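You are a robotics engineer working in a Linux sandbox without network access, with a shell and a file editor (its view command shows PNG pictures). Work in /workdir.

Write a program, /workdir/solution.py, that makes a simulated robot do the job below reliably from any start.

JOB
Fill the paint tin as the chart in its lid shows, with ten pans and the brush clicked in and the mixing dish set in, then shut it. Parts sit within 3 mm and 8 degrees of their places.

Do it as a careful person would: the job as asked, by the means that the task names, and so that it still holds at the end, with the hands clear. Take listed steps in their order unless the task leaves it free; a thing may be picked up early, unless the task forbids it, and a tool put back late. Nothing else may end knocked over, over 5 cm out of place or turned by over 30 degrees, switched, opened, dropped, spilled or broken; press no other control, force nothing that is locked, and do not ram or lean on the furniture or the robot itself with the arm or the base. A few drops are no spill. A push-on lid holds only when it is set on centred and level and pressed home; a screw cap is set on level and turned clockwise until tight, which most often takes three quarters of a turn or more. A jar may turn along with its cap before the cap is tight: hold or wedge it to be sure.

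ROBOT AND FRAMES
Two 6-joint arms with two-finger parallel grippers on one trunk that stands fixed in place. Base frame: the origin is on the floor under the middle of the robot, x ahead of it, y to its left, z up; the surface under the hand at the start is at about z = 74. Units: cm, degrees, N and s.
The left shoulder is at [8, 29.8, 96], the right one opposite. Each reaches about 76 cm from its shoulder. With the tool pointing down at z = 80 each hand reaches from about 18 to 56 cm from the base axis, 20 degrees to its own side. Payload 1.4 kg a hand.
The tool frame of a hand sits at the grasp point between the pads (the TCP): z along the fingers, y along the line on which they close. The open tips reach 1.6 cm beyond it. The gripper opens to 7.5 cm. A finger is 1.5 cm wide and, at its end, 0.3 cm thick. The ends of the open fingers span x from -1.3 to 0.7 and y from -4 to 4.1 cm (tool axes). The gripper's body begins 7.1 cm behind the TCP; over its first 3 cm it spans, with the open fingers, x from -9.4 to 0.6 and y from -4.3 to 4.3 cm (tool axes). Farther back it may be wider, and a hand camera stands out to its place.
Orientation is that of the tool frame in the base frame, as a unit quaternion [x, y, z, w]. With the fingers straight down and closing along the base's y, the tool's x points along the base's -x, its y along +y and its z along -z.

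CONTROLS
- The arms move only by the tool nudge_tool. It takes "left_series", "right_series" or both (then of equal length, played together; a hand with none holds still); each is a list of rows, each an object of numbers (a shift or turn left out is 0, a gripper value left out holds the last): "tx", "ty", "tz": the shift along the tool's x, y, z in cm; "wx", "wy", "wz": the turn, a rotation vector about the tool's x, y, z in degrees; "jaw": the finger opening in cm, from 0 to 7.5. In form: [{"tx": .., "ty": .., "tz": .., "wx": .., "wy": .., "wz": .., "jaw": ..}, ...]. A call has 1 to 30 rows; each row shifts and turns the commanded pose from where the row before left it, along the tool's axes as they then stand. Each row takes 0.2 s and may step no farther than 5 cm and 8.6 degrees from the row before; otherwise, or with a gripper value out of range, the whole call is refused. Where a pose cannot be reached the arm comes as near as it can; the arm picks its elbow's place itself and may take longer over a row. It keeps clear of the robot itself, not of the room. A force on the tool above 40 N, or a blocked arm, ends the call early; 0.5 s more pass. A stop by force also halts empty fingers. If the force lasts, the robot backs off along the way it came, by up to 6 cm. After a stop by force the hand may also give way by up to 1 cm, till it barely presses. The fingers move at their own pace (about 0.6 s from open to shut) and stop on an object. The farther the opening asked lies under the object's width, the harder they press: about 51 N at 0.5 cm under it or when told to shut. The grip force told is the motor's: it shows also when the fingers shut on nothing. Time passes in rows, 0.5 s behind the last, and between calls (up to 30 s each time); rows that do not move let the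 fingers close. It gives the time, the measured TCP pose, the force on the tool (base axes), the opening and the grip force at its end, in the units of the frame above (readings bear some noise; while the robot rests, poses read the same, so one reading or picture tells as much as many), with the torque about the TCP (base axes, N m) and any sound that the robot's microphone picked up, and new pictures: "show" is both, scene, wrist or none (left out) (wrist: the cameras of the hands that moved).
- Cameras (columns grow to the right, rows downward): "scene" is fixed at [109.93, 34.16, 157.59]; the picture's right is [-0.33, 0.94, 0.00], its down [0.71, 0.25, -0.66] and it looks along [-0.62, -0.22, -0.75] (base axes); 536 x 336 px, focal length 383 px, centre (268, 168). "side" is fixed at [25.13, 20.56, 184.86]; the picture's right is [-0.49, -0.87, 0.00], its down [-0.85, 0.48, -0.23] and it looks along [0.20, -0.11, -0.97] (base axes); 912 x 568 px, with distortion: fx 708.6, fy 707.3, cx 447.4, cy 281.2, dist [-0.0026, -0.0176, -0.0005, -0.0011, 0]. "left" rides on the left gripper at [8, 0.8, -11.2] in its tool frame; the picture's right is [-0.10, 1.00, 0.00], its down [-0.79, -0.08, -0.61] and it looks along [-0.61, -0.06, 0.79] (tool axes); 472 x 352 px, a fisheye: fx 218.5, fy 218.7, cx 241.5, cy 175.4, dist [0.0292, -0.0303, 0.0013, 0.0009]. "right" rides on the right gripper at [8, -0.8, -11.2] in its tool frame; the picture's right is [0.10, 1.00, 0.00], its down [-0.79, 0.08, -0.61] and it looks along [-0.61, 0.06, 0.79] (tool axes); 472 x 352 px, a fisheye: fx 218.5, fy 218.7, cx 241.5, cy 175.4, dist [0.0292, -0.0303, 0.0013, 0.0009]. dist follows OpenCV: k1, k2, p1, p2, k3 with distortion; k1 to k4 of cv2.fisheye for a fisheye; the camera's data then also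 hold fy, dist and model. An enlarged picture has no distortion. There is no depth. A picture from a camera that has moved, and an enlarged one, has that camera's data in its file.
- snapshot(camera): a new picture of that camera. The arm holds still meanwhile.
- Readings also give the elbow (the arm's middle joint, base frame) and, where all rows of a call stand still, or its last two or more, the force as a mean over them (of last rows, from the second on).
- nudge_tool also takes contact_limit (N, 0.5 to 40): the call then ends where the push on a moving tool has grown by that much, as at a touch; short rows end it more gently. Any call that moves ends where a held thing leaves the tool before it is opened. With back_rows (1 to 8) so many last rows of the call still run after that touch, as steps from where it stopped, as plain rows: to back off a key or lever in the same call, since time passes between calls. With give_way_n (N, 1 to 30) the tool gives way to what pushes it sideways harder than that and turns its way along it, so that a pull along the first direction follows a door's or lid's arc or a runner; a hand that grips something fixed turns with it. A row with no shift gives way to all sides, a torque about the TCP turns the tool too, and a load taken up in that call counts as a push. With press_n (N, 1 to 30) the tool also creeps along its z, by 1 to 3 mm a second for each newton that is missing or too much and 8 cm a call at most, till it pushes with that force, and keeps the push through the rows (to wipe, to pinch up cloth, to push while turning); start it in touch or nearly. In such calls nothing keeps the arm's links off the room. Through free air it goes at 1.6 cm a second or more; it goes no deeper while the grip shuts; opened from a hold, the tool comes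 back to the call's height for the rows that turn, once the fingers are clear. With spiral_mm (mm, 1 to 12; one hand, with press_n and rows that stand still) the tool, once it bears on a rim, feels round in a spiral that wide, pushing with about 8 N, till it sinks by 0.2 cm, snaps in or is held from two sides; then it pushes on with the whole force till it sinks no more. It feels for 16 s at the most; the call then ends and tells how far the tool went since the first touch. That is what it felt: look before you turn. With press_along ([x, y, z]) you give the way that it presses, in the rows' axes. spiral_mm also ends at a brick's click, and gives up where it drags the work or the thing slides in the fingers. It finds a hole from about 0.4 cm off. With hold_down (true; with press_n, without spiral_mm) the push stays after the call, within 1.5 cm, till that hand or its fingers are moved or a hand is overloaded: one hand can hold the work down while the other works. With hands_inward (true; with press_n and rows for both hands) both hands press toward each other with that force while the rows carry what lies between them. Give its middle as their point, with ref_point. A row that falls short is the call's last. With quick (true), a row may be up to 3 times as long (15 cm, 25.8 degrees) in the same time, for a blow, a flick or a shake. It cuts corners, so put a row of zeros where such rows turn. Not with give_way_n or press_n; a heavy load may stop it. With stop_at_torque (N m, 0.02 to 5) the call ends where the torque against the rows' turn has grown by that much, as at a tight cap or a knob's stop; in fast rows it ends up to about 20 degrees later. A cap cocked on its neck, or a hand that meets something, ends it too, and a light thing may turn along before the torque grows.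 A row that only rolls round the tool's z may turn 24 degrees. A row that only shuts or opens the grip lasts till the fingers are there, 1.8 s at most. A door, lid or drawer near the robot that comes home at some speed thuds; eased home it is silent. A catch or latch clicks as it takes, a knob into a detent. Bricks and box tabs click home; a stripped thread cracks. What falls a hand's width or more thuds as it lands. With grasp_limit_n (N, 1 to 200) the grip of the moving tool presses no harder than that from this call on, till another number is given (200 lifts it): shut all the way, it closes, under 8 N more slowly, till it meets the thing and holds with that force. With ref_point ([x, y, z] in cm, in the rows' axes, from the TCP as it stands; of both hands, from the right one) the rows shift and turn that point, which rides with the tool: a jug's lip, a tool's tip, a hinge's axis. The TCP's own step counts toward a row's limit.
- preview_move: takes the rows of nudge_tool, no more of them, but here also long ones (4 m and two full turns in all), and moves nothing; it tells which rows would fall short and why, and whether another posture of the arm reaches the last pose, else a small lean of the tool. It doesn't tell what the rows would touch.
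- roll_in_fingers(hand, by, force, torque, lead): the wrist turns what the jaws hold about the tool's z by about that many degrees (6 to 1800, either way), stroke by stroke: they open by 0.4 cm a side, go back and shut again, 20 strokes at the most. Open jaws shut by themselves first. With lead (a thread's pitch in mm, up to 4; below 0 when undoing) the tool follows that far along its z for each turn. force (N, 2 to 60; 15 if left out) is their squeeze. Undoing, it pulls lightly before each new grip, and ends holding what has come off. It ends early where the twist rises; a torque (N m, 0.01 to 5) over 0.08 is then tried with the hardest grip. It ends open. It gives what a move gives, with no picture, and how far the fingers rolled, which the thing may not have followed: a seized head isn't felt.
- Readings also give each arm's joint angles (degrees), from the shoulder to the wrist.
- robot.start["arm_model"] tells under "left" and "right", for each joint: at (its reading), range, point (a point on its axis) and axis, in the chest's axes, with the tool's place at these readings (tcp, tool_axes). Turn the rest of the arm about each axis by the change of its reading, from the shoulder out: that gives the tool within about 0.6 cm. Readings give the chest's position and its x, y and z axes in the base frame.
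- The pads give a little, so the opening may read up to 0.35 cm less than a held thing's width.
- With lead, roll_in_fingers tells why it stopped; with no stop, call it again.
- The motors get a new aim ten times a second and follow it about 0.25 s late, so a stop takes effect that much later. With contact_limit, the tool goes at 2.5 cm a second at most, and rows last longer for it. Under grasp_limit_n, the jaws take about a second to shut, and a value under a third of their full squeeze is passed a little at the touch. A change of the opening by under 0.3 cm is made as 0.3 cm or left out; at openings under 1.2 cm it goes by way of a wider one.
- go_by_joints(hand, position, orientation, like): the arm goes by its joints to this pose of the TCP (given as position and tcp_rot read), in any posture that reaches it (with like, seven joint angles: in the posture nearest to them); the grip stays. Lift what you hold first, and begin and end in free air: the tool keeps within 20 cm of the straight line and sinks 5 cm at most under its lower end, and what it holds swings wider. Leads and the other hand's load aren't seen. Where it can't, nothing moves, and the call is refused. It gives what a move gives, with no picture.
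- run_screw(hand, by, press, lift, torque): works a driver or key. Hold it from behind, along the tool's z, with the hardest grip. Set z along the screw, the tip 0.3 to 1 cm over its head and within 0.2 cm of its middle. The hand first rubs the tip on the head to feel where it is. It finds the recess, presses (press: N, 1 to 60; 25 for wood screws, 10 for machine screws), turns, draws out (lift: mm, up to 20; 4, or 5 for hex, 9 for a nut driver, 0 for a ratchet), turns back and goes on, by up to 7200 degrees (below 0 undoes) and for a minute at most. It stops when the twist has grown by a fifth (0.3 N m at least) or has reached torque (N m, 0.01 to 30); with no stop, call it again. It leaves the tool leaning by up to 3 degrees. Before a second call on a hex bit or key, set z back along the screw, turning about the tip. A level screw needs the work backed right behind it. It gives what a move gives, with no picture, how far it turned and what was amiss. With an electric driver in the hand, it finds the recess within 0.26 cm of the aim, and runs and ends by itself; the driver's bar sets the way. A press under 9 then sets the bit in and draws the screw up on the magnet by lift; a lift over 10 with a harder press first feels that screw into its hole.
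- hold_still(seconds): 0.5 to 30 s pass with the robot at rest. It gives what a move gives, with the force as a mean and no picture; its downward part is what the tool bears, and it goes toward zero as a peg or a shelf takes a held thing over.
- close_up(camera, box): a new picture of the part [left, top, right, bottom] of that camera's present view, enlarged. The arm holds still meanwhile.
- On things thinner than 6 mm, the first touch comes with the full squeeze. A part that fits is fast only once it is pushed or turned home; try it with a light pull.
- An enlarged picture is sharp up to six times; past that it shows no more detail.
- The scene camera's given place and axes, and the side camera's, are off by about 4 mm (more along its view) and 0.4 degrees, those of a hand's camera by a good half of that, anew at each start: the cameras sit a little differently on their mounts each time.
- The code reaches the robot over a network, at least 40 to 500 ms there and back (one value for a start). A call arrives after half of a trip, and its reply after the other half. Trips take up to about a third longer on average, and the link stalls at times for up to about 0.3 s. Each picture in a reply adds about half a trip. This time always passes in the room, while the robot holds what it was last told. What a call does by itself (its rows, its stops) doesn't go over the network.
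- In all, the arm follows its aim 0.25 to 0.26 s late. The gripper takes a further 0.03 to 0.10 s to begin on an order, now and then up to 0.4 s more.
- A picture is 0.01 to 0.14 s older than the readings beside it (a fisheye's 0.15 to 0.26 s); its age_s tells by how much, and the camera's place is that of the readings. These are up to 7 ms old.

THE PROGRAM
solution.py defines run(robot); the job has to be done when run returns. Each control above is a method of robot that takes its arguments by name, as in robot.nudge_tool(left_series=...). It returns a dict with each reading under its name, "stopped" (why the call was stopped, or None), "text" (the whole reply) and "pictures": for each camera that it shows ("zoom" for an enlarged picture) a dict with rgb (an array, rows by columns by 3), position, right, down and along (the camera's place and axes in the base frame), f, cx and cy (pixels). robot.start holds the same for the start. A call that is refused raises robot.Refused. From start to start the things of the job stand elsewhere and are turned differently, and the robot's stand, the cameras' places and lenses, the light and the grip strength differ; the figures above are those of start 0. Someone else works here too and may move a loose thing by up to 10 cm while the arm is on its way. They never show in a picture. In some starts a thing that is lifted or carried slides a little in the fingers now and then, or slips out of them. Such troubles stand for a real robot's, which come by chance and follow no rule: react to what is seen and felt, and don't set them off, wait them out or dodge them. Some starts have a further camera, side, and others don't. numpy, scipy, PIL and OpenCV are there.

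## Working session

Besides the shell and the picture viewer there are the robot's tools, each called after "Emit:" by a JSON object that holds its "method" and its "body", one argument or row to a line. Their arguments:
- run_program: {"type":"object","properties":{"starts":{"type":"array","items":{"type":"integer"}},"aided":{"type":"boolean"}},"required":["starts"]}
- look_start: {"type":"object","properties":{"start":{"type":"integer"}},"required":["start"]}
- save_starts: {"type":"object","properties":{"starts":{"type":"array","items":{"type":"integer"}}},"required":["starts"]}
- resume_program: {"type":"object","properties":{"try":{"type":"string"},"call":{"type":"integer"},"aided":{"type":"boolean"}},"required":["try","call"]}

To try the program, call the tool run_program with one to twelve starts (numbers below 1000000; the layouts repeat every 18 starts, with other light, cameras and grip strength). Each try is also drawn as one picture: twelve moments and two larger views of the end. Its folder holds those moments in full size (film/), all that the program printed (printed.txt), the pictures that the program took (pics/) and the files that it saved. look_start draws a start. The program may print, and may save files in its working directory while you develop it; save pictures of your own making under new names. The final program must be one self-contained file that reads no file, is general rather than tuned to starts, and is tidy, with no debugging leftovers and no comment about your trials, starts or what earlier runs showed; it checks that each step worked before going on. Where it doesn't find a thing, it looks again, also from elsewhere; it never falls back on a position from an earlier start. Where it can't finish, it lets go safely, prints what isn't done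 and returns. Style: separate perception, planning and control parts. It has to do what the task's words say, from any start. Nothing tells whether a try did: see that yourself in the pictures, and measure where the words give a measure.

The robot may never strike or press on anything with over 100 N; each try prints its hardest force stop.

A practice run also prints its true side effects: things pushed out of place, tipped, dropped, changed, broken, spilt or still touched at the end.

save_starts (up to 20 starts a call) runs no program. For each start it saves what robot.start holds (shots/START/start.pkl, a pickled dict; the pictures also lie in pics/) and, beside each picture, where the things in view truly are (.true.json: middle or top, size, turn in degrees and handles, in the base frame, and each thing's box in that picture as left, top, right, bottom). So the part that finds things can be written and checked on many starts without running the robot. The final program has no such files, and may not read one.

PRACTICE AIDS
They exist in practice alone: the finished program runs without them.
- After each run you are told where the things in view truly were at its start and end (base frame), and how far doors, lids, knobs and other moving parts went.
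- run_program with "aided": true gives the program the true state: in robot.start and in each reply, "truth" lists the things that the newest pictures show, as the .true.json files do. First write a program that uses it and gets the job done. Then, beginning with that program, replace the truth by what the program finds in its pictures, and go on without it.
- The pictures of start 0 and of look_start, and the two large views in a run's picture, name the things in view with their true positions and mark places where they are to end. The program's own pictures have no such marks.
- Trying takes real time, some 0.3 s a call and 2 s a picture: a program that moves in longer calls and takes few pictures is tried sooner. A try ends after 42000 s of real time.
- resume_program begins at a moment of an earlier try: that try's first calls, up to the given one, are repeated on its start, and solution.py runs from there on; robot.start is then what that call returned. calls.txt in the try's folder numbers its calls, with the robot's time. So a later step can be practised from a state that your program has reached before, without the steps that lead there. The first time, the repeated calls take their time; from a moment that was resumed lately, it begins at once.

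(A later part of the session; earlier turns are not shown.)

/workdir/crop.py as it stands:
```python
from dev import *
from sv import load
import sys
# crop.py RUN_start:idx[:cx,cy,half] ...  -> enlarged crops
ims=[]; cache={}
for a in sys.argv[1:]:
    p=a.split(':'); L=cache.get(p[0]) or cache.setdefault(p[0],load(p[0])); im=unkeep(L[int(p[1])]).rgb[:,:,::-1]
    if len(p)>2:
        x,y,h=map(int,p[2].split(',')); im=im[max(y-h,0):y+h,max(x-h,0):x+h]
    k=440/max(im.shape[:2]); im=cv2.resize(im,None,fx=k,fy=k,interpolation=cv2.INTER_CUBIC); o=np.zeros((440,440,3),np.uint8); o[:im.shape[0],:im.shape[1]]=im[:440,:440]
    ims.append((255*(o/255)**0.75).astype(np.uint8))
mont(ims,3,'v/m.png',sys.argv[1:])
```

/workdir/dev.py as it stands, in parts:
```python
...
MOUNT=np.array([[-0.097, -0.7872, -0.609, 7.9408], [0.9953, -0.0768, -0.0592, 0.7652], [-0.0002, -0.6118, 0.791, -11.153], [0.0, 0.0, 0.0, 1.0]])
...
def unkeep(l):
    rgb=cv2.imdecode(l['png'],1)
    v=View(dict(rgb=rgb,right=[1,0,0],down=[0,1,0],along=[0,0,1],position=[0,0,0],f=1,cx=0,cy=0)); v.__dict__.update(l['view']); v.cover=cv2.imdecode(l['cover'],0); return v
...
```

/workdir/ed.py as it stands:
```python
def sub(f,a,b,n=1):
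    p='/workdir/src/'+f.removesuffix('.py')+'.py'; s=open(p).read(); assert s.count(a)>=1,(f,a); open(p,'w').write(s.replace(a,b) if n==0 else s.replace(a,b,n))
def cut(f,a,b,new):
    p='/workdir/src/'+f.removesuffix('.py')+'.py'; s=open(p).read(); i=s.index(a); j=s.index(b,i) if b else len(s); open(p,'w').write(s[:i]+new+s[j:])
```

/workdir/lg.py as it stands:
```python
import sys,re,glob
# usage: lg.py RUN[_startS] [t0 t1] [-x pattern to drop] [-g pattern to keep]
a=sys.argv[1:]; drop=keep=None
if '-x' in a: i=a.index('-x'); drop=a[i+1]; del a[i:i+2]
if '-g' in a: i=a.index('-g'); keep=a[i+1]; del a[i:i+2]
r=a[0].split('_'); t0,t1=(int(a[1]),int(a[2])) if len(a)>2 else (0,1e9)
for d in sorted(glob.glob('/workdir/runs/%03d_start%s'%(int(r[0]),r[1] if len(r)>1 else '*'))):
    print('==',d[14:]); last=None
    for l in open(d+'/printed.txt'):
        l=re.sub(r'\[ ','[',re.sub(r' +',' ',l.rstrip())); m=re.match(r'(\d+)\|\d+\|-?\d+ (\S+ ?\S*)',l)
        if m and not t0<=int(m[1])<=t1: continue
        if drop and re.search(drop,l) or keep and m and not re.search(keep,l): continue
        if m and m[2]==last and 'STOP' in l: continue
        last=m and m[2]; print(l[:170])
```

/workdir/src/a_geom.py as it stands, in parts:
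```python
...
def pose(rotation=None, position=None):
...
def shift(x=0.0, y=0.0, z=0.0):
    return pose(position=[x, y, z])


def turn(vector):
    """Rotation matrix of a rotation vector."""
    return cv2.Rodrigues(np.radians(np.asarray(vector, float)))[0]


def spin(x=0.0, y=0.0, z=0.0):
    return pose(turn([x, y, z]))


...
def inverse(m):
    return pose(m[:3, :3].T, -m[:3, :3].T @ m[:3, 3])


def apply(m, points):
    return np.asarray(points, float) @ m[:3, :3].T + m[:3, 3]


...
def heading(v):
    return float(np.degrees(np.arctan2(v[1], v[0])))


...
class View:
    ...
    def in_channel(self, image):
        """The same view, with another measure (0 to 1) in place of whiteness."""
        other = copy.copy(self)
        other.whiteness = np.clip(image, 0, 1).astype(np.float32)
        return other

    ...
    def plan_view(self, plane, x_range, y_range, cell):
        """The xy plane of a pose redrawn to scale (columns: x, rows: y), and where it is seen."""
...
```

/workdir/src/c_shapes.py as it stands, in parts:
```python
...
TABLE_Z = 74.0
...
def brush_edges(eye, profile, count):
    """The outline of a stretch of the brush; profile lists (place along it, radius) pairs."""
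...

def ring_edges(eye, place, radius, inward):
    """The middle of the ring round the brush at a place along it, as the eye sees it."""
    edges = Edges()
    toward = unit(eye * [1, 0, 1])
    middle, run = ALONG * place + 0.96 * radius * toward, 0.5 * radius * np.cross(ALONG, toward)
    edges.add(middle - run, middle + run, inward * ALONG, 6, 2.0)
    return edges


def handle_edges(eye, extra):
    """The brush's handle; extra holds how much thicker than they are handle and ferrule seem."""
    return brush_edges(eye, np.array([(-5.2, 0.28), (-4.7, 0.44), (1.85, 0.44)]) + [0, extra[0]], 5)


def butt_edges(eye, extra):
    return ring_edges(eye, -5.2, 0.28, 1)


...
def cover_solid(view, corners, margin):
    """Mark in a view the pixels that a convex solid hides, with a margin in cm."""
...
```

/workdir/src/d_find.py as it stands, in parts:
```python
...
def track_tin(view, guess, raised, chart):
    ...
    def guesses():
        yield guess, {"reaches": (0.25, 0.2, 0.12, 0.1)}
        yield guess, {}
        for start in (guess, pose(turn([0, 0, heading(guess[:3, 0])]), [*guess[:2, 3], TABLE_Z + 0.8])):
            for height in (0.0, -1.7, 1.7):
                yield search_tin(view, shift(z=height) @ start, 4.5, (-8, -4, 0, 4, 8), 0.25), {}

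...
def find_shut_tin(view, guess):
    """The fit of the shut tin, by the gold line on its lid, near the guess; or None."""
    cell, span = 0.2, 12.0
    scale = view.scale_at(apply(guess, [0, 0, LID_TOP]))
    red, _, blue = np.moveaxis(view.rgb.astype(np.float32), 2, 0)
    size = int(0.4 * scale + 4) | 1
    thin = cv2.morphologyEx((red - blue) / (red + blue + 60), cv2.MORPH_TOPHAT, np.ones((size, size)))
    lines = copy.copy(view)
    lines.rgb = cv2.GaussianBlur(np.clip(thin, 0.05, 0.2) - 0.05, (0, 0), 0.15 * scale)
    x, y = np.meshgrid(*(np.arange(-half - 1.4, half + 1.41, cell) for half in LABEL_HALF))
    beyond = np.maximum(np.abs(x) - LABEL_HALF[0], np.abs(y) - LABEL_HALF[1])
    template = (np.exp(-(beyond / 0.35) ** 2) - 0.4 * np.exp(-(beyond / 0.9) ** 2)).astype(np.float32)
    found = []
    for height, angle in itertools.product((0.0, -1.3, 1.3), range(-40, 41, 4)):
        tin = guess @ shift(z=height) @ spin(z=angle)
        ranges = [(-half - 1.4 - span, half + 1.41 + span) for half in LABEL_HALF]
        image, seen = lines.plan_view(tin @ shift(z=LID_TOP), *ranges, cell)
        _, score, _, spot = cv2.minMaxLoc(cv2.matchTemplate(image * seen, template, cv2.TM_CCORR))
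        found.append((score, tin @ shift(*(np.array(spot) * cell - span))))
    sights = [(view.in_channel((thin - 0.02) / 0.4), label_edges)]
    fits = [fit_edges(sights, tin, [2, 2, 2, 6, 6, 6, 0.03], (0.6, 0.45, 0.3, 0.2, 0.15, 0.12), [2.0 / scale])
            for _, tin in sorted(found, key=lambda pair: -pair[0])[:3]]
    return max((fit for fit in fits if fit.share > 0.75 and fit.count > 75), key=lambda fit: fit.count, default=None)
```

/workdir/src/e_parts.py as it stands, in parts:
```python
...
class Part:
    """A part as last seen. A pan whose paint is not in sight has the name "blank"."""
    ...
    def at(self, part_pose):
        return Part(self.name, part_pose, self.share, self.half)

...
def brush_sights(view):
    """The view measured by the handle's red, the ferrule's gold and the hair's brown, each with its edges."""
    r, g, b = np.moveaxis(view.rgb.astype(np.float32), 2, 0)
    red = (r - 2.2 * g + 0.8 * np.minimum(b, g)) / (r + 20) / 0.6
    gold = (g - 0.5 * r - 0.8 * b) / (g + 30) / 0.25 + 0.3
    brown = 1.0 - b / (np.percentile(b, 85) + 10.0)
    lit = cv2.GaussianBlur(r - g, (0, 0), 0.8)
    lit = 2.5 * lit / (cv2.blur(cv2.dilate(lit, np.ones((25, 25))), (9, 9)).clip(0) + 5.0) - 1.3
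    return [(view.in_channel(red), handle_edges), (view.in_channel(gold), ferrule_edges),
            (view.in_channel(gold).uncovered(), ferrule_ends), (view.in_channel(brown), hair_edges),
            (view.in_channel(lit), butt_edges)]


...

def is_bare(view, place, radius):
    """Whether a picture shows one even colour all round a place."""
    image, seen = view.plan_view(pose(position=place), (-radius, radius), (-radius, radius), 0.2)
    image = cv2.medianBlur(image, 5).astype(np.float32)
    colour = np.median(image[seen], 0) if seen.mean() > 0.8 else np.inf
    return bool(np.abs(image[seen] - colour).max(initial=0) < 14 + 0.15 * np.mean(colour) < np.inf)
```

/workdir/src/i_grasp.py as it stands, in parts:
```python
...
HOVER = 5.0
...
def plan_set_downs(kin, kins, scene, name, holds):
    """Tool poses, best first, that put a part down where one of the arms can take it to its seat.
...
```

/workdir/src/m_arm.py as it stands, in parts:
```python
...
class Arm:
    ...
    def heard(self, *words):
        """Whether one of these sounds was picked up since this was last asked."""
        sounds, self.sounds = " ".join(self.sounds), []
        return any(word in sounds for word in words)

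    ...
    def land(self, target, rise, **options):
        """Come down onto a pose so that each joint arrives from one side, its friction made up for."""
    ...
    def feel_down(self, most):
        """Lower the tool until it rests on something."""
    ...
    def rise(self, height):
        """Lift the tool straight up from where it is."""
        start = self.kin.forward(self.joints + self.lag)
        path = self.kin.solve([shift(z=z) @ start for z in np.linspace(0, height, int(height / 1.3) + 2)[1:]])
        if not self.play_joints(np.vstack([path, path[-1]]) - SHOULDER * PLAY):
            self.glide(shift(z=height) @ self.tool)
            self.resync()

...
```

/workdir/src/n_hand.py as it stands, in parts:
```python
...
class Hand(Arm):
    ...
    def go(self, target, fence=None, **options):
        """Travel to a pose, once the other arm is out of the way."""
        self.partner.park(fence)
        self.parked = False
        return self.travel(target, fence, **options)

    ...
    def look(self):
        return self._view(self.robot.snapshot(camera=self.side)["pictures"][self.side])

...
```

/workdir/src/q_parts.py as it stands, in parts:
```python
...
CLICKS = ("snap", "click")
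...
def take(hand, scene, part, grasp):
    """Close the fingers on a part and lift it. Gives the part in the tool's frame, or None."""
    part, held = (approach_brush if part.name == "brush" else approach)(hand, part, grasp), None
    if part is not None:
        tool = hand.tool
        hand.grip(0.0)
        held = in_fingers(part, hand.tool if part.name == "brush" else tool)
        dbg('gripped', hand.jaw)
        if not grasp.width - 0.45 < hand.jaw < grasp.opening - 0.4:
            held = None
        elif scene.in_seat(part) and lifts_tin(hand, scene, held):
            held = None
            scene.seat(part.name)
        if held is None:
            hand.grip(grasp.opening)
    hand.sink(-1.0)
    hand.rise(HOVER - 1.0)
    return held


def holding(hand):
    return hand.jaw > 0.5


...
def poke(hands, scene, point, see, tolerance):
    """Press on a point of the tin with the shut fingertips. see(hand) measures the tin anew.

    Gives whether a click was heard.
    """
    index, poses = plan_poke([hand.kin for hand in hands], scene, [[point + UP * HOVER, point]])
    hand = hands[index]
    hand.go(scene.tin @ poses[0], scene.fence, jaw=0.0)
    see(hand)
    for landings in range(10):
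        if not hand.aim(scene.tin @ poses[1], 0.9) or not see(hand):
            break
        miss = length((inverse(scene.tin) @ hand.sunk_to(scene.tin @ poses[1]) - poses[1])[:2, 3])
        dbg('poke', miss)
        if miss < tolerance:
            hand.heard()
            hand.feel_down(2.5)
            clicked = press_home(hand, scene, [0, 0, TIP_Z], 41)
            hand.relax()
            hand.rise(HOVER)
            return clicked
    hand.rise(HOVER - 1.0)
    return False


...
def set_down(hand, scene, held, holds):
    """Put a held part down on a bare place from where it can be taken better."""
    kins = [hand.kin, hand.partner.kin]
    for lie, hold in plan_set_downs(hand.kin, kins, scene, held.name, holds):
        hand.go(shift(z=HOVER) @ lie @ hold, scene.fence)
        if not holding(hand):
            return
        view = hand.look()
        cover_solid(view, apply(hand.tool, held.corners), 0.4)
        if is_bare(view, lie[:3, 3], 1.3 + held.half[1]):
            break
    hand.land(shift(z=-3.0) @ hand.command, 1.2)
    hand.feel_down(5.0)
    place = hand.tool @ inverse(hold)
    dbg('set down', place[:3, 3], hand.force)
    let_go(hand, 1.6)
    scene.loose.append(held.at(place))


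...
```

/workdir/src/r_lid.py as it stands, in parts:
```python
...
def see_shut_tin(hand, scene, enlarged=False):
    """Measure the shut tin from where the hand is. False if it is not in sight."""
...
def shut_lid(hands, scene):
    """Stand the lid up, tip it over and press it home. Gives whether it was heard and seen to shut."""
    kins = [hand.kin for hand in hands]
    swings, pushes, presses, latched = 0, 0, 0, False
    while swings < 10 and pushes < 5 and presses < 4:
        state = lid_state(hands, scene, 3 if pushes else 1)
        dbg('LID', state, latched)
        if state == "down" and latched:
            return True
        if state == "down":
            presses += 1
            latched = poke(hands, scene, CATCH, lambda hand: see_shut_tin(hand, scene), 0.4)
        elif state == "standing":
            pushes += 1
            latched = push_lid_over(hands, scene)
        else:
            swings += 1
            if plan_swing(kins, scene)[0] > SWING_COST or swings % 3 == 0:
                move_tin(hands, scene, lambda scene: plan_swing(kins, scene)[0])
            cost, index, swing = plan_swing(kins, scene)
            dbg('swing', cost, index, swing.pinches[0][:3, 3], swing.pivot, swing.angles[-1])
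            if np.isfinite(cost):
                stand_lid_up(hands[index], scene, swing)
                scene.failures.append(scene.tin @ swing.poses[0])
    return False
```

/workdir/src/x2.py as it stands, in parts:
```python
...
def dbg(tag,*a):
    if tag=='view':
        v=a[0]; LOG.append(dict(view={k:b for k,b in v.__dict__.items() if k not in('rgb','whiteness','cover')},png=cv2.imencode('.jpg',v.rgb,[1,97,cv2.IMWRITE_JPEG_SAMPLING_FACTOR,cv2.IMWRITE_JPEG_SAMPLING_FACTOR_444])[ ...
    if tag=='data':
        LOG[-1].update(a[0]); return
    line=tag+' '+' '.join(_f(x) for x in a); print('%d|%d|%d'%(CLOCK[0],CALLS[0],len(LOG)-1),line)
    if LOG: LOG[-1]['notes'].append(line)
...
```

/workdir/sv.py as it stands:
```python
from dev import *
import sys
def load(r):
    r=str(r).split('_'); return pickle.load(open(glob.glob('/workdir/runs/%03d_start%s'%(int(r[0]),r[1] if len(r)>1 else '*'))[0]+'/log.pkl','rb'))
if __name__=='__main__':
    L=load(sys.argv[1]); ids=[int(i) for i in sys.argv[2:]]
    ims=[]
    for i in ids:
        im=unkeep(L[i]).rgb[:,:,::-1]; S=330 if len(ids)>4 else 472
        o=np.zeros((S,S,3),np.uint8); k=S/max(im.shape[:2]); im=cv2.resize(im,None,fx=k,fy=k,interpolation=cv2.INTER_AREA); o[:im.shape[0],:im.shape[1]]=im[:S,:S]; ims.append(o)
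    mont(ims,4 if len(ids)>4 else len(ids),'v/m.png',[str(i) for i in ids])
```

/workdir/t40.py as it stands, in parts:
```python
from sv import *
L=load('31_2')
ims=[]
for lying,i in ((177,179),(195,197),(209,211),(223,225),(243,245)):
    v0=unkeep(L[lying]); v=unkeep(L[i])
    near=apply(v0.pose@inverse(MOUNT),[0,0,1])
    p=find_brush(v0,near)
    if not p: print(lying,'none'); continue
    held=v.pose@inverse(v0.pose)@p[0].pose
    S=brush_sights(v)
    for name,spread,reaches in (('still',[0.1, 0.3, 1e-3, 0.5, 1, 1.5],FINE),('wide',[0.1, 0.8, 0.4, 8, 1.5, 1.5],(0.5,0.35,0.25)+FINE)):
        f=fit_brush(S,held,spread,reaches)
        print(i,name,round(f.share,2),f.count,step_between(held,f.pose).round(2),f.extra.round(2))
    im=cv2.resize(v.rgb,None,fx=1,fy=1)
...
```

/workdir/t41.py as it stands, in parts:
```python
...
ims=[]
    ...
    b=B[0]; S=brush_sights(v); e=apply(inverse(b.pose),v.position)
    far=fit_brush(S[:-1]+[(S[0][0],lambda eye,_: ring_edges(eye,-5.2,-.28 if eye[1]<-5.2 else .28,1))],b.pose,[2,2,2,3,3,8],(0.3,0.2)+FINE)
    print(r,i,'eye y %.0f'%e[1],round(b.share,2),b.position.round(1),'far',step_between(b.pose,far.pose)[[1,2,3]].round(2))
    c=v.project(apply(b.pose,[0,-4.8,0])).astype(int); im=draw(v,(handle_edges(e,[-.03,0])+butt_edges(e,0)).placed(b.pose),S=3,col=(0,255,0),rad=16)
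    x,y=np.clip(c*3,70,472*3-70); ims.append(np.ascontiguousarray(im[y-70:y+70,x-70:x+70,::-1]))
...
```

View /workdir/v/m.png

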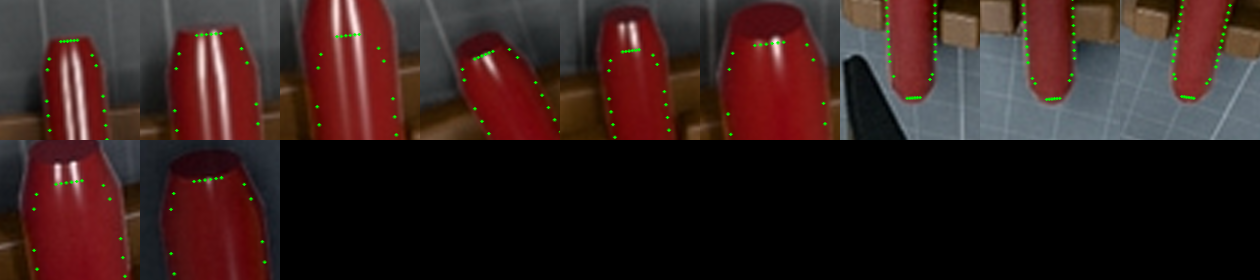

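```bash
cd /workdir && python3 - <<'E'
from ed import *
sub('c_shapes','''    return brush_edges(eye, np.array([(-5.2, 0.28), (-4.7, 0.44), (1.85, 0.44)]) + [0, extra[0]], 5)


def butt_edges(eye, extra):
    return ring_edges(eye, -5.2, 0.28, 1)
''','''    profile = np.array([(-5.2, 0.28), (-4.7, 0.44), (1.85, 0.44)]) + [0, extra[0]]
    return brush_edges(eye, profile, 5) + ring_edges(eye, -5.2, 0.26, 1, np.interp(eye[1], (-13, -7), (-0.7, 0.96)))
''')
sub('c_shapes','''def ring_edges(eye, place, radius, inward):
    """The middle of the ring round the brush at a place along it, as the eye sees it."""''','''def ring_edges(eye, place, radius, inward, nearness=0.96):
    """A stretch of the ring round the brush at a place along it; nearness is 1 on the eye's side."""''')
sub('c_shapes','0.96 * radius * toward','nearness * radius * toward')
sub('e_parts','''    lit = cv2.GaussianBlur(r - g, (0, 0), 0.8)
    lit = 2.5 * lit / (cv2.blur(cv2.dilate(lit, np.ones((25, 25))), (9, 9)).clip(0) + 5.0) - 1.3
''','')
sub('e_parts',''',
            (view.in_channel(lit), butt_edges)]''',']')
E
sed -i 's/S\[:-1\]+\[(S\[0\]\[0\],lambda eye,_: ring_edges(eye,-5.2,-.28 if eye\[1\]<-5.2 else .28,1))\]/S/; s/+butt_edges(e,0)//' t41.py; python3 t41.py | cut -c1-50; python3 t40.py
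```

```text
29_0 196 eye y -4 0.92 [64.4 45.3 75.7] far [-0.  
29_0 197 eye y -7 0.88 [64.4 45.4 75.6] far [ 0.  
29_0 198 eye y -7 0.87 [64.5 45.3 75.5] far [ 0.  
29_0 204 eye y -12 0.95 [60.4 45.  75.9] far [ 0.0
29_0 205 eye y -10 0.98 [60.5 44.9 76.1] far [ 0. 
29_0 206 eye y -10 0.91 [60.1 45.2 75.9] far [ 0.0
29_8 442 eye y 11 0.97 [70.9 36.  77.6] far [0.02 
29_8 445 eye y 8 0.96 [69.1 36.2 77.4] far [0.   0
29_8 448 eye y 10 0.88 [67.  35.2 77.1] far [0.01 
31_2 175 eye y -10 0.93 [64.2 40.5 75.9] far [ 0. 
31_2 177 eye y -10 0.83 [64.3 40.2 75.8] far [-0. 
31_2 207 None
31_2 209 eye y -9 0.83 [42.8 31.2 75.1] far [ 0.  
31_2 179 None
31_2 197 None
31_2 211 None
31_2 225 None
31_2 245 None
179 still 0.91 49 [-0.04  0.26 -0.   -0.96 -0.    0.7 ] [-0.03 -0.  ]
179 wide 0.92 49 [-0.09  0.5  -0.28  1.94 -0.    0.1 ] [-0.01 -0.01]
197 still 0.87 45 [ 0.09 -0.    0.    0.52  0.    0.44] [-0.01  0.01]
197 wide 0.9 47 [ 0.07 -0.13  0.29 -3.94 -0.   -0.07] [-0.03  0.  ]
211 still 0.83 45 [ 0.04  0.06 -0.   -0.49 -0.    0.37] [-0.02 -0.02]
211 wide 0.96 51 [ 0.05  0.19 -0.06 -2.73 -0.    0.19] [-0.03 -0.01]
225 still 0.85 46 [-0.14  0.07 -0.   -0.18  0.    0.54] [-0.02 -0.02]
225 wide 0.96 51 [-0.11  0.45 -0.38  0.86 -0.    0.65] [-0.01 -0.01]
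245 still 0.77 44 [-0.05  0.04 -0.   -0.74 -0.    0.85] [ 0.01 -0.01]
245 wide 0.83 50 [-0.07 -0.61  0.27  0.32 -0.    0.96] [ 0.01 -0.01]
```

```bash
cd /workdir && grep -n "def plan_view" -A14 src/a_geom.py && grep -n "def free_places" -A16 src/i_grasp.py && python3 - <<'E'
from ed import *
cut('e_parts','def is_bare(',None,'''def clutter(view, part):
    """How sharply the ground's colour changes round a part's place. Soft shadows count for little."""
    x, y, _ = part.half + [1.8, 1.3, 0.0]
    image, seen = view.plan_view(part.pose, (-x, x), (-y, y), 0.15)
    tones = np.log(cv2.medianBlur(image, 5) + np.float32(20.0))
    change = cv2.morphologyEx(tones, cv2.MORPH_GRADIENT, np.ones((3, 3))).max(axis=2)
    inner = cv2.erode(seen.astype(np.uint8), np.ones((7, 7))) > 0
    return float(change[inner].max()) if inner.mean() > 0.25 else np.inf
''')
E
cat > t42.py <<'E'
from sv import *
for r in ('31_2','31_0','31_15'):
    L=load(r)
    for k,l in enumerate(L):
        if any(n.startswith('set down') for n in l['notes']):
            i=k; out=[]
            while True:
                v=unkeep(L[i]); tool=v.pose@inverse(MOUNT)
                if v.rgb.shape[0]==472: break
                p=apply(tool,[0,0,1]); a=heading(tool[:3,1])
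                out.append((i,round(clutter(v,Part('brush' if r=='31_2' and k>170 else 'red',pose(turn([0,0,a+90*(r=='31_2' and k>170)]),[p[0],p[1],75.2]))),2)))
                i-=1
                if L[i]['notes']: break
            print(r,out[::-1])
E
python3 t42.py
```

```text
192:    def plan_view(self, plane, x_range, y_range, cell):
193-        """The xy plane of a pose redrawn to scale (columns: x, rows: y), and where it is seen."""
194-        xs = np.arange(x_range[0], x_range[1], cell)
195-        ys = np.arange(y_range[0], y_range[1], cell)
196-        grid = np.stack([*np.meshgrid(xs, ys), np.zeros((len(ys), len(xs)))], -1)
197-        pixels = self.project(apply(plane, grid)).astype(np.float32)
198-        image = cv2.remap(self.rgb, pixels[..., 0], pixels[..., 1], cv2.INTER_LINEAR)
199-        return image, self.shows(pixels) & ~self.covered(pixels)
200-
181:def free_places(scene):
182-    """Places among the parts that nothing known is near."""
183-    normal, far = scene.fence
184-    along = np.cross(UP, normal)
185-    middle = scene.tin[:3, 3] @ along
186-    places = np.array([normal * (far - back) + along * (middle + side) + LYING_Z * UP
187-                       for back in np.arange(6.0, 36.0, 2.5) for side in np.arange(-30.0, 30.1, 2.5)])
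188-    clear = np.array([not scene.on_tin(place, 5.5) for place in places])
189-    for part in scene.loose:
190-        clear &= part.distance(places) > (4.0 if part.name == "blank" else 5.0)
191-    return places[clear]
192-
193-
194-def plan_set_downs(kin, kins, scene, name, holds):
195-    """Tool poses, best first, that put a part down where one of the arms can take it to its seat.
196-
197-    holds lists the tool's possible poses in the frame of the part lying upright.
31_2 [(131, 0.15)]
31_2 [(180, 1.06), (181, 0.95), (182, 0.89), (183, 0.88), (184, 0.97), (185, 0.93), (186, 1.0), (187, 1.15)]
31_2 [(198, 0.86), (199, 0.62), (200, 1.04), (201, 0.71), (202, 0.67), (203, 1.02), (204, 1.22), (205, 0.71)]
31_2 [(212, 0.9), (213, 0.76), (214, 1.07), (215, 0.84), (216, 0.91), (217, 0.84), (218, 1.43), (219, 0.84)]
31_2 [(226, 0.92), (227, 0.88), (228, 0.77), (229, 0.82), (230, 0.78), (231, 0.79), (232, 1.1), (233, 0.81)]
31_0 [(37, 0.1)]
31_0 [(190, 0.1)]
31_0 [(218, 1.01), (219, 0.69), (220, 0.54), (221, 0.17), (222, 0.66), (223, 0.64), (224, 0.7), (225, 0.72)]
31_15 [(56, 0.46), (57, 0.98), (58, 0.12), (59, 0.2)]
31_15 [(113, 0.13)]
31_15 [(167, 1.1), (168, 0.24), (169, 1.13), (170, 0.18), (171, 0.35), (172, 0.19)]
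```

```bash
cd /workdir && cat > t42.py <<'E'
from sv import *
for r in ('31_2','31_0','31_15'):
    L=load(r)
    for k,l in enumerate(L):
        if any(n.startswith('set down') for n in l['notes']):
            i=k; out=[]; name='brush' if r=='31_2' and k>170 else 'dish' if r=='31_0' and k>210 else 'red'
            while True:
                v=unkeep(L[i]); tool=v.pose@inverse(MOUNT)
                if v.rgb.shape[0]==472: break
                p=apply(tool,[0,0,1]); a=heading(tool[:3,1]); part=Part(name,pose(turn([0,0,a+90*(name=='red')]),[p[0],p[1],75.2]))
                cover_solid(v,part.at(pose(part.pose[:3,:3],p)).corners,0.9)
                out.append((i,round(clutter(v,part),2)))
                i-=1
                if L[i]['notes']: break
            print(r,name,out[::-1])
E
python3 t42.py
```

```text
31_2 red [(131, 0.14)]
31_2 brush [(180, inf), (181, inf), (182, inf), (183, inf), (184, inf), (185, inf), (186, inf), (187, inf)]
31_2 brush [(198, inf), (199, inf), (200, inf), (201, inf), (202, inf), (203, inf), (204, inf), (205, inf)]
31_2 brush [(212, inf), (213, inf), (214, inf), (215, inf), (216, inf), (217, inf), (218, inf), (219, inf)]
31_2 brush [(226, inf), (227, inf), (228, inf), (229, inf), (230, inf), (231, inf), (232, inf), (233, inf)]
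31_0 red [(37, 0.1)]
31_0 red [(190, 0.11)]
31_0 dish [(218, 1.54), (219, 0.51), (220, 1.58), (221, 0.37), (222, 0.16), (223, 0.15), (224, 0.15), (225, 1.47)]
31_15 red [(56, 0.16), (57, 0.99), (58, 0.13), (59, 0.18)]
31_15 red [(113, 0.13)]
31_15 red [(167, 1.08), (168, 0.24), (169, 1.11), (170, 0.17), (171, 0.31), (172, 0.17)]
```

```bash
cd /workdir && python3 - <<'E'
from ed import *
cut('q_parts','''    kins = [hand.kin, hand.partner.kin]
    for lie, hold in plan_set_downs''','''    hand.land(shift(z=-3.0) @ hand.command, 1.2)''','''    seen = []
    for lie, hold in plan_set_downs(hand.kin, [hand.kin, hand.partner.kin], scene, held.name, holds):
        beside = [shift(z=HOVER) @ lie @ shift(x=side * held.half[1]) @ hold for side in (-1.2, 1.2)]
        hand.go(min(beside, key=hand.kin.strain), scene.fence)
        view = hand.look()
        cover_solid(view, apply(hand.tool, held.corners), 0.4)
        seen.append((clutter(view, held.at(lie)), lie, hold))
        dbg('clutter', seen[-1][0], lie[:3, 3])
        if seen[-1][0] < 0.3 or not holding(hand):
            break
    _, lie, hold = min(seen, key=lambda option: option[0])
    hand.go(shift(z=HOVER) @ lie @ hold, scene.fence)
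    if not holding(hand):
        return
''')
sub('d_find','''    for height, angle in itertools.product((0.0, -1.3, 1.3), range(-40, 41, 4)):
        tin = guess @ shift(z=height) @ spin(z=angle)''','''    for height, angle in itertools.product((0.0, -1.3, 1.3), range(-40, 41, 4)):
        tin = levelled(guess) @ shift(z=height) @ spin(z=angle)''')
sub('d_find','[2, 2, 2, 6, 6, 6, 0.03]','[2, 2, 2, 1.5, 1.5, 6, 0.03]')
sub('d_find','''(guess, pose(turn([0, 0, heading(guess[:3, 0])]), [*guess[:2, 3], TABLE_Z + 0.8]))''','''(guess, shift(z=TABLE_Z + 0.8 - guess[2, 3]) @ levelled(guess))''')
sub('q_parts','''    hand.go(scene.tin @ poses[0], scene.fence, jaw=0.0)
    see(hand)
''','''    hand.go(scene.tin @ poses[0], scene.fence, jaw=0.0)
    hand.heard()
    see(hand)
''')
sub('q_parts','''        if miss < tolerance:
            hand.heard()
            hand.feel_down(2.5)''','''        if miss < tolerance:
            hand.feel_down(2.5)''')
sub('q_parts','''    hand.rise(HOVER - 1.0)
    return False


def click_in''','''    hand.rise(HOVER - 1.0)
    return hand.heard(*CLICKS)


def click_in''')
sub('r_lid','see_shut_tin(hand, scene), 0.4)','see_shut_tin(hand, scene), 0.5)')
E
grep -n "^def heading" -A6 src/a_geom.py; sed -n 1,16p src/a_geom.py; python3 lg.py 31_15 882 1076 -x "see tin" | cut -c1-90 | sed 's/|[0-9]*|/|/' | awk '{printf "%s ; ", $0} /sunk|set down|gripped/{print ""}' | sed 's/[0-9]*|[0-9]* line up//g'
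```

```text
77:def heading(v):
78-    return float(np.degrees(np.arctan2(v[1], v[0])))
79-
80-
81-def angle_between(a, b):
82-    return float(np.degrees(np.arccos(np.clip(unit(a) @ unit(b), -1, 1))))
83-
import copy
import functools
import itertools

import cv2
import numpy as np
from scipy import ndimage
from scipy.optimize import linear_sum_assignment
from scipy.spatial.transform import Rotation

# =============================================================================
# Geometry: poses are 4x4 matrices in cm, angles are in degrees
# =============================================================================

UP = np.array([0.0, 0.0, 1.0])
GAMMA = 1.6
== 031_start15 ; 882|203 seated teal (1.00 [0.06 0.06 0.11 0.03 -0.11 0.1 ]) ; 882|203 DONE teal True True ; 882|203 PART blue 0 blue [47.36 -29.16 75.13] ; 893|204 hover blue ((blue 1.00) (blank 0.96)) [-0.61 -0.09 0.48 -2.43 4.32 -1.86] ; 893|204 plan 2.63 32 0.00 3.00 True ; 896|205 take (0.88 9.59 [-0.89 -0.04 -0.8 0.03 -0.21 -0.3 ]) ; 899|206 take (0.85 0.51 [-0.11 -0.01 0.06 -0.59 0.22 -0.19]) ; 901|206 gripped 2.86 ; 
 0.19 ; 917|208 held (1.00 [-0. 0. 0. 0.03 -0. -0.01]) ;  0.05 ; 921|210 held (1.00 [-0. 0. 0. 0.03 -0. -0.01]) ;  0.05 ; 924|212 held (1.00 [-0. -0. 0. 0.03 -0. -0.03]) ;  0.05 ; 928|214 held (1.00 [-0. 0. 0. 0.02 -0. -0.02]) ;  0.22 ;  0.08 ;  0.05 ; 937|216 held (1.00 [-0. 0. 0. 0.02 -0. -0.02]) ;  0.16 ; 940|218 held (1.00 [-0. 0. 0. 0.02 -0. -0.01]) ;  0.04 ; 944|220 held (1.00 [-0. -0. 0. 0.02 -0. -0.01]) ;  0.09 ;  0.09 ;  0.04 ; 952|222 held (1.00 [-0. -0. 0. 0.02 -0. -0.02]) ;  0.03 ; 956|224 held (1.00 [-0. 0. 0. 0.01 -0. -0.01]) ;  0.06 ; 960|226 held (1.00 [-0. 0. 0. 0.01 -0. -0.02]) ; 962|228 sunk 0.25 0.37 [0.2 -1.4 4.2] () ; 
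 0.02 ; 969|229 held (1.00 [-0. -0. 0. 0.01 -0. -0.03]) ;  0.05 ; 972|231 held (1.00 [-0. -0. 0. 0.01 -0. -0.03]) ;  0.12 ;  0.04 ; 978|233 held (1.00 [-0. 0. 0. 0.01 -0. -0.01]) ;  0.18 ;  0.09 ;  0.13 ;  0.06 ; 990|235 held (1.00 [-0. 0. 0. 0.01 -0. -0.01]) ;  0.10 ;  0.05 ; 996|237 held (1.00 [-0. -0. 0. 0.01 -0. -0.02]) ;  0.10 ;  0.09 ; 1002|239 held (1.00 [-0. 0. 0. 0.01 -0. -0.02]) ;  0.05 ; 1005|241 held (1.00 [-0. -0. 0. 0.01 -0. -0.02]) ;  0.14 ;  0.13 ; 1012|243 held (1.00 [-0. -0. 0. 0.01 -0. -0. ]) ;  0.16 ;  0.11 ; 1018|245 held (1.00 [-0. 0. 0. 0.01 -0. -0.01]) ;  0.09 ; 1021|247 held (1.00 [-0. -0. 0. 0.01 -0. -0.01]) ;  0.07 ; 1025|249 held (1.00 [-0. 0. 0. 0. -0. 0.]) ;  0.06 ; 1028|251 held (1.00 [-0. 0. 0. 0. -0. -0.]) ; 1031|253 sunk 0.33 0.34 [-6.2 -5.7 3.2] () ; 
 0.02 ; 1038|254 held (0.98 [-0.05 -0.01 -0.04 -0.55 -0.9 0.53]) ;  0.05 ; 1041|256 held (1.00 [0. 0. -0. -0.01 0. 0.01]) ;  0.02 ; 1045|258 held (1.00 [0. -0. -0. -0.01 0. 0.01]) ;  0.11 ;  0.10 ;  0.03 ; 1053|260 held (1.00 [-0. 0. 0. -0.01 -0. 0.03]) ;  0.06 ; 1057|262 held (1.00 [-0. -0. -0. -0.01 0. -0. ]) ;  0.10 ; 1060|264 held (1.00 [0. 0. -0. -0.01 0. -0.01]) ; 1063|266 sunk 0.03 0.10 [-4.3 -3.5 2.3] () ; 
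1066|266 press 6 [-5.9 -6.3 6.2] () ; 1067|266 press 11 [-2.3 -1.5 12.2] () ; 1069|266 press 16 [0.8 -0.3 18.2] (heard: snap) ; 1075|268 seated blue (1.00 [0.11 0. 0.09 -0.17 -0.04 -0.28]) ; 1075|268 DONE blue True True ; 1075|268 PART dish 0 dish [47.54 28.46 75.02] ; Not done: the lid was not heard and seen to shut. ; 
```

```bash
cd /workdir && sed -n 1,180p src/i_grasp.py | sed '109,128d'
```

```text
# =============================================================================
# Planning: how to take a part, and where to put it down on the way
# =============================================================================

HOVER = 5.0
TILTS = (-26, -18, -10, -3, 4, 11, 18, 25, 32, 38)
FAR_TILTS = (43, 48, 52)
DETOUR_COST = 7.0
LEAFLET_SLOPE = 0.27

# Outer points of the gripper's body, its camera and the wrist, in the tool's frame.
HAND_POINTS = np.array([[x, y, -7.1] for x in (-9.4, 0.6) for y in (-4.3, 4.3)]
                       + [[10.4, y, -12.0] for y in (-2.5, 2.5)]
                       + [[12.5, 0.0, -16.6], [-9.0, -4.0, -17.0], [-9.0, 4.0, -17.0]])


def carried(poses, points):
    """Points as each of many poses carries them."""
    return points @ np.swapaxes(poses[..., :3, :3], -1, -2) + poses[..., None, :3, 3]


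def unlikeness(tool, tools):
    """About the angle, in radians, by which each of many poses is turned from a given one."""
    return np.sqrt(np.maximum(3.0 - np.sum(tool[:3, :3] * tools[..., :3, :3], axis=(-1, -2)), 0.0))


def beyond_fence(fence, tools):
    """How far the hand reaches into the space where the leaflet may stand."""
    if fence is None:
        return np.zeros(np.shape(tools)[:-2])
    points = carried(tools, HAND_POINTS)
    return np.maximum((points @ fence[0] - fence[1] - LEAFLET_SLOPE * (points[..., 2] - TABLE_Z)).max(-1), 0.0)


def finger_points(opening, ups=(0.0, 0.5, 1.0, 1.6)):
    return np.array([[x, side * (opening / 2 + y), TIP_Z - up] for up in ups for side in (-1, 1)
                     for x in (-0.6 - 0.75 * up, 0.6) for y in (0.0, 0.28 + 0.18 * up)])


def grasp_tool(tilt, lean, opening, depth):
    """The tool round the origin, closing along y, with its lowest corner a depth below."""
    level = pose(hand_turn(0, tilt)) @ shift(0.1 - np.clip(tilt / 70, -0.5, 0.55), 0, -TIP_Z)
    lowest = apply(spin(x=lean) @ level, finger_points(opening, (0.0,)))[:, 2].min()
    return spin(x=lean) @ shift(z=-(depth + lowest) / np.cos(np.radians(lean))) @ level


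class Grasp:
    """A way to take a part. tool is in the part's frame; lying has z up and y across the fingers."""

    def __init__(self, lying, width, depth, tilt, lean=0.0, twist=0.0, fits_seat=False):
        self.lying, self.width, self.tilt, self.lean, self.fits_seat = lying, width, tilt, lean, fits_seat
        twisted = np.radians(abs(twist))
        self.opening = width / np.cos(twisted) + 1.3 * np.tan(twisted) + (1.7 if width > 1.5 else 0.9)
        self.tool = lying @ spin(z=twist) @ grasp_tool(tilt, lean, self.opening, depth)
        self.cost = ((tilt - 6) / 24) ** 2 + (lean / 9) ** 2 + (twist / 20) ** 2

    def miss(self, part, tool):
        """How far a tool is from this grasp, as a share of what may be allowed."""
        error = (tool[:3, 3] - (part.pose @ self.tool)[:3, 3]) @ (part.pose @ self.lying)[:3, :3]
        return float(np.max(np.abs(error) / [0.25, 0.45 if self.width > 1.5 else 0.2, 0.12]))


def grasps_of(part):
    """All the ways to take a part as it lies."""
    if part.name == "brush":
        return [Grasp(shift(y=-0.9) @ spin(z=yaw), 0.9, 0.36, tilt, lean, fits_seat=True)
                for yaw in (-90, 90) for tilt in TILTS[1:-2] for lean in range(-32, 33, 4)]
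    axis = int(np.argmax(np.abs(part.pose[2, :3])))
    up = np.eye(3)[axis] * np.sign(part.pose[2, axis])
    grasps = []
    for across, sign in itertools.product({0, 1, 2} - {axis}, (-1, 1)):
        closing, width = np.eye(3)[across] * sign, 2 * part.half[across]
        if width > 6.0:
            continue
        lying = pose(np.column_stack([np.cross(closing, up), closing, up]))
        if up[2] > 0 and across == (part.name != "dish"):
            grasps += [Grasp(lying, width, part.half[2] - 0.46, tilt, fits_seat=True) for tilt in TILTS]
        grasps += [Grasp(lying, width, 0.25 if axis == 2 else 0.0, tilt, lean, twist) for tilt in TILTS + FAR_TILTS
                   for lean in (-8, 0, 8) for twist in ((-40, -20, 0, 20, 40) if tilt > 35 else (0,))]
    return grasps


def pose_cost(kin, tools, fence=None):
    """The cost of bringing the tool down to each of these poses."""
    return ((kin.strain(tools) + kin.strain(shift(z=HOVER) @ tools)) / 2
            + (beyond_fence(fence, tools) / 2.0) ** 2)


def take_costs(kin, scene, part, grasps):
    tools = part.pose @ np.array([grasp.tool for grasp in grasps])
    fingers = carried(tools, np.array([finger_points(grasp.opening) for grasp in grasps]))
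    ground = part.corners[:, 2].min()
    costs = pose_cost(kin, tools, scene.fence) + [grasp.cost for grasp in grasps]
    costs += (np.maximum(ground + 0.05 - fingers[..., 2].min(-1), 0.0) / 0.07) ** 2
    costs += (np.maximum(ground + 2.5 - carried(tools, HAND_POINTS)[..., 2].min(-1), 0.0) / 0.5) ** 2
    for box in scene.obstacles(part):
        costs += (np.maximum(0.5 - box.distance(fingers).min(-1), 0.0) / 0.13) ** 2
    for failed in scene.failures:
        if part.apart(failed[:3, 3]) < 3.5:
            costs += np.maximum(2.5 - 4.0 * unlikeness(failed, tools), 0.0)
    return costs


def roll_of(tool):
    """How far a tool, given in the brush's frame, leans round the brush."""
    return np.degrees(np.arctan2(-tool[0, 2], -tool[2, 2]))



def seat_costs(kin, scene, name, grasps):
    return np.array([plan_seat(kin, scene, name, grasp.tool)[0] + ((grasp.tilt - 5) / 24) ** 2
                     if grasp.fits_seat and name in scene.seats else np.inf for grasp in grasps])


def seating_grasps(name):
    return [grasp for grasp in grasps_of(Part(name, shift())) if grasp.fits_seat and not grasp.lean]


def seating_cost(kins, scene, name):
    """How hard a part's seat is to reach for the arm that reaches it best."""
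    return min(seat_costs(kin, scene, name, seating_grasps(name)).min() for kin in kins)


def filling_cost(kins, scene):
    """How hard the empty seats are to reach, where the tin stands."""
    return 4.0 * max(seating_cost(kins, scene, name) for name in scene.seats if name not in scene.seated)


def righting_tilts(grasp):
    """The tilts at which a toppled pan, taken by this grasp, falls toward upright when set down."""
    paint = grasp.lying[2, :3]
    if paint[2] < -0.5:
        return [tilt for tilt in TILTS + FAR_TILTS[:2] if abs(tilt - grasp.tilt) >= 70]
    return [tilt for tilt in TILTS if (tilt - grasp.tilt) * paint[0] >= 44]


def plan_grasp(kin, scene, part, direct=True, near=None):
    """The cost of the best grasp of a part, the grasp, and whether it leads straight to the seat.

    Of grasps that are about as good, one turned like the tool pose near is chosen.
    """
    grasps = grasps_of(part)
    if not part.upright:
        grasps = [grasp for grasp in grasps if righting_tilts(grasp)] or grasps
    onward = seat_costs(kin, scene, part.name, grasps) if direct else np.full(len(grasps), np.inf)
    costs = take_costs(kin, scene, part, grasps) + np.minimum(onward, DETOUR_COST)
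    if near is not None:
        costs += unlikeness(near, part.pose @ np.array([grasp.tool for grasp in grasps]))
    best = int(np.argmin(costs))
    return costs[best], grasps[best], bool(onward[best] < DETOUR_COST)


def righting_holds(grasp):
    """The tool's possible poses, in the frame of a pan lying flat, when it puts a toppled pan down."""
    if not righting_tilts(grasp):
        return [inverse(grasp.lying) @ grasp.tool]
    across = spin(z=90 * (grasp.width < 2.5))
    return [across @ grasp_tool(tilt, 0, grasp.width, -0.3) for tilt in righting_tilts(grasp)]
```

```bash
cd /workdir && sed -n 1,58p src/c_shapes.py; python3 crop.py 31_0:268 31_2:258 31_15:307
```

```text
# =============================================================================
# Perception: the shapes of the tin, the parts and the fingers
# =============================================================================

# Tin frame: origin under the middle of its base, x toward the dish, y toward the lid.
TIN_HALF = np.array([8.9, 5.9])
TIN_FLOOR, RIB_TOP, CLIP_TOP, TIN_RIM, CHART_Z = 0.3, 0.6, 1.1, 1.3, 0.475
LID_Y, LID_FLOOR, LID_TOP = 11.81, 0.73, 2.6
LABEL_HALF = np.array([6.25, 3.75])
CELLS = [(-6.8 + 2.2 * i, y) for y in (2.7, -2.7) for i in range(5)]
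DISH_SEAT = shift(5.8, 0, TIN_FLOOR + 0.55)
BRUSH_SEAT = shift(-2.4, 0, TIN_FLOOR + 0.45) @ spin(z=-90)
HINGE = shift(0, 5.9, TIN_RIM)

# Part frames: origin in the middle, y along the length, z up when seated.
PAN_HALF = np.array([0.95, 1.5, 0.5])
PAINT_HALF = np.array([0.85, 1.4])
DISH_HALF = np.array([1.5, 4.2, 0.55])
BRUSH_HALF = np.array([0.45, 5.2, 0.45])
ALONG = np.array([0.0, 1.0, 0.0])

TIP_Z = 1.6
TABLE_Z = 74.0
LYING_Z = TABLE_Z + 1.2


def lid_frame(raised):
    """Carries the flat-open lid, in the tin's frame, to where it is when raised by an angle."""
    return HINGE @ spin(x=raised) @ inverse(HINGE)


def chart_edges():
    edges = Edges()
    for x, y in CELLS:
        for a, b, out in rectangle_sides([x - 0.01, LID_Y + y, CHART_Z], 0.902, 1.695, 0.25):
            edges.add(a, b, out, 5 if out[0] else 3)
    return edges


CHART_EDGES = chart_edges()


def tray_edges(eye, centre, half_x, half_y, free_slope):
    """The border of a tray's white floor, where the tray's own wall does not hide it."""
    edges = Edges()
    for a, b, out in rectangle_sides(centre, half_x, half_y, 0.8):
        slope = (eye - a) @ out / max(eye[2] - a[2], 1e-3)
        edges.add(a, b, -out, 30 if out[0] else 44, float(slope < free_slope))
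    return edges


def tin_edges(eye, extra):
    """The open tin; extra holds how far the lid is raised."""
    lid = lid_frame(extra[0])
    lid_eye = apply(inverse(lid), eye)
    chart = CHART_EDGES + tray_edges(lid_eye, [0, LID_Y, CHART_Z], 8.32, 5.313, 0.25)
    return tray_edges(eye, [0, 0, TIN_FLOOR], 8.595, 5.586, 0.05) + chart.placed(lid)
```

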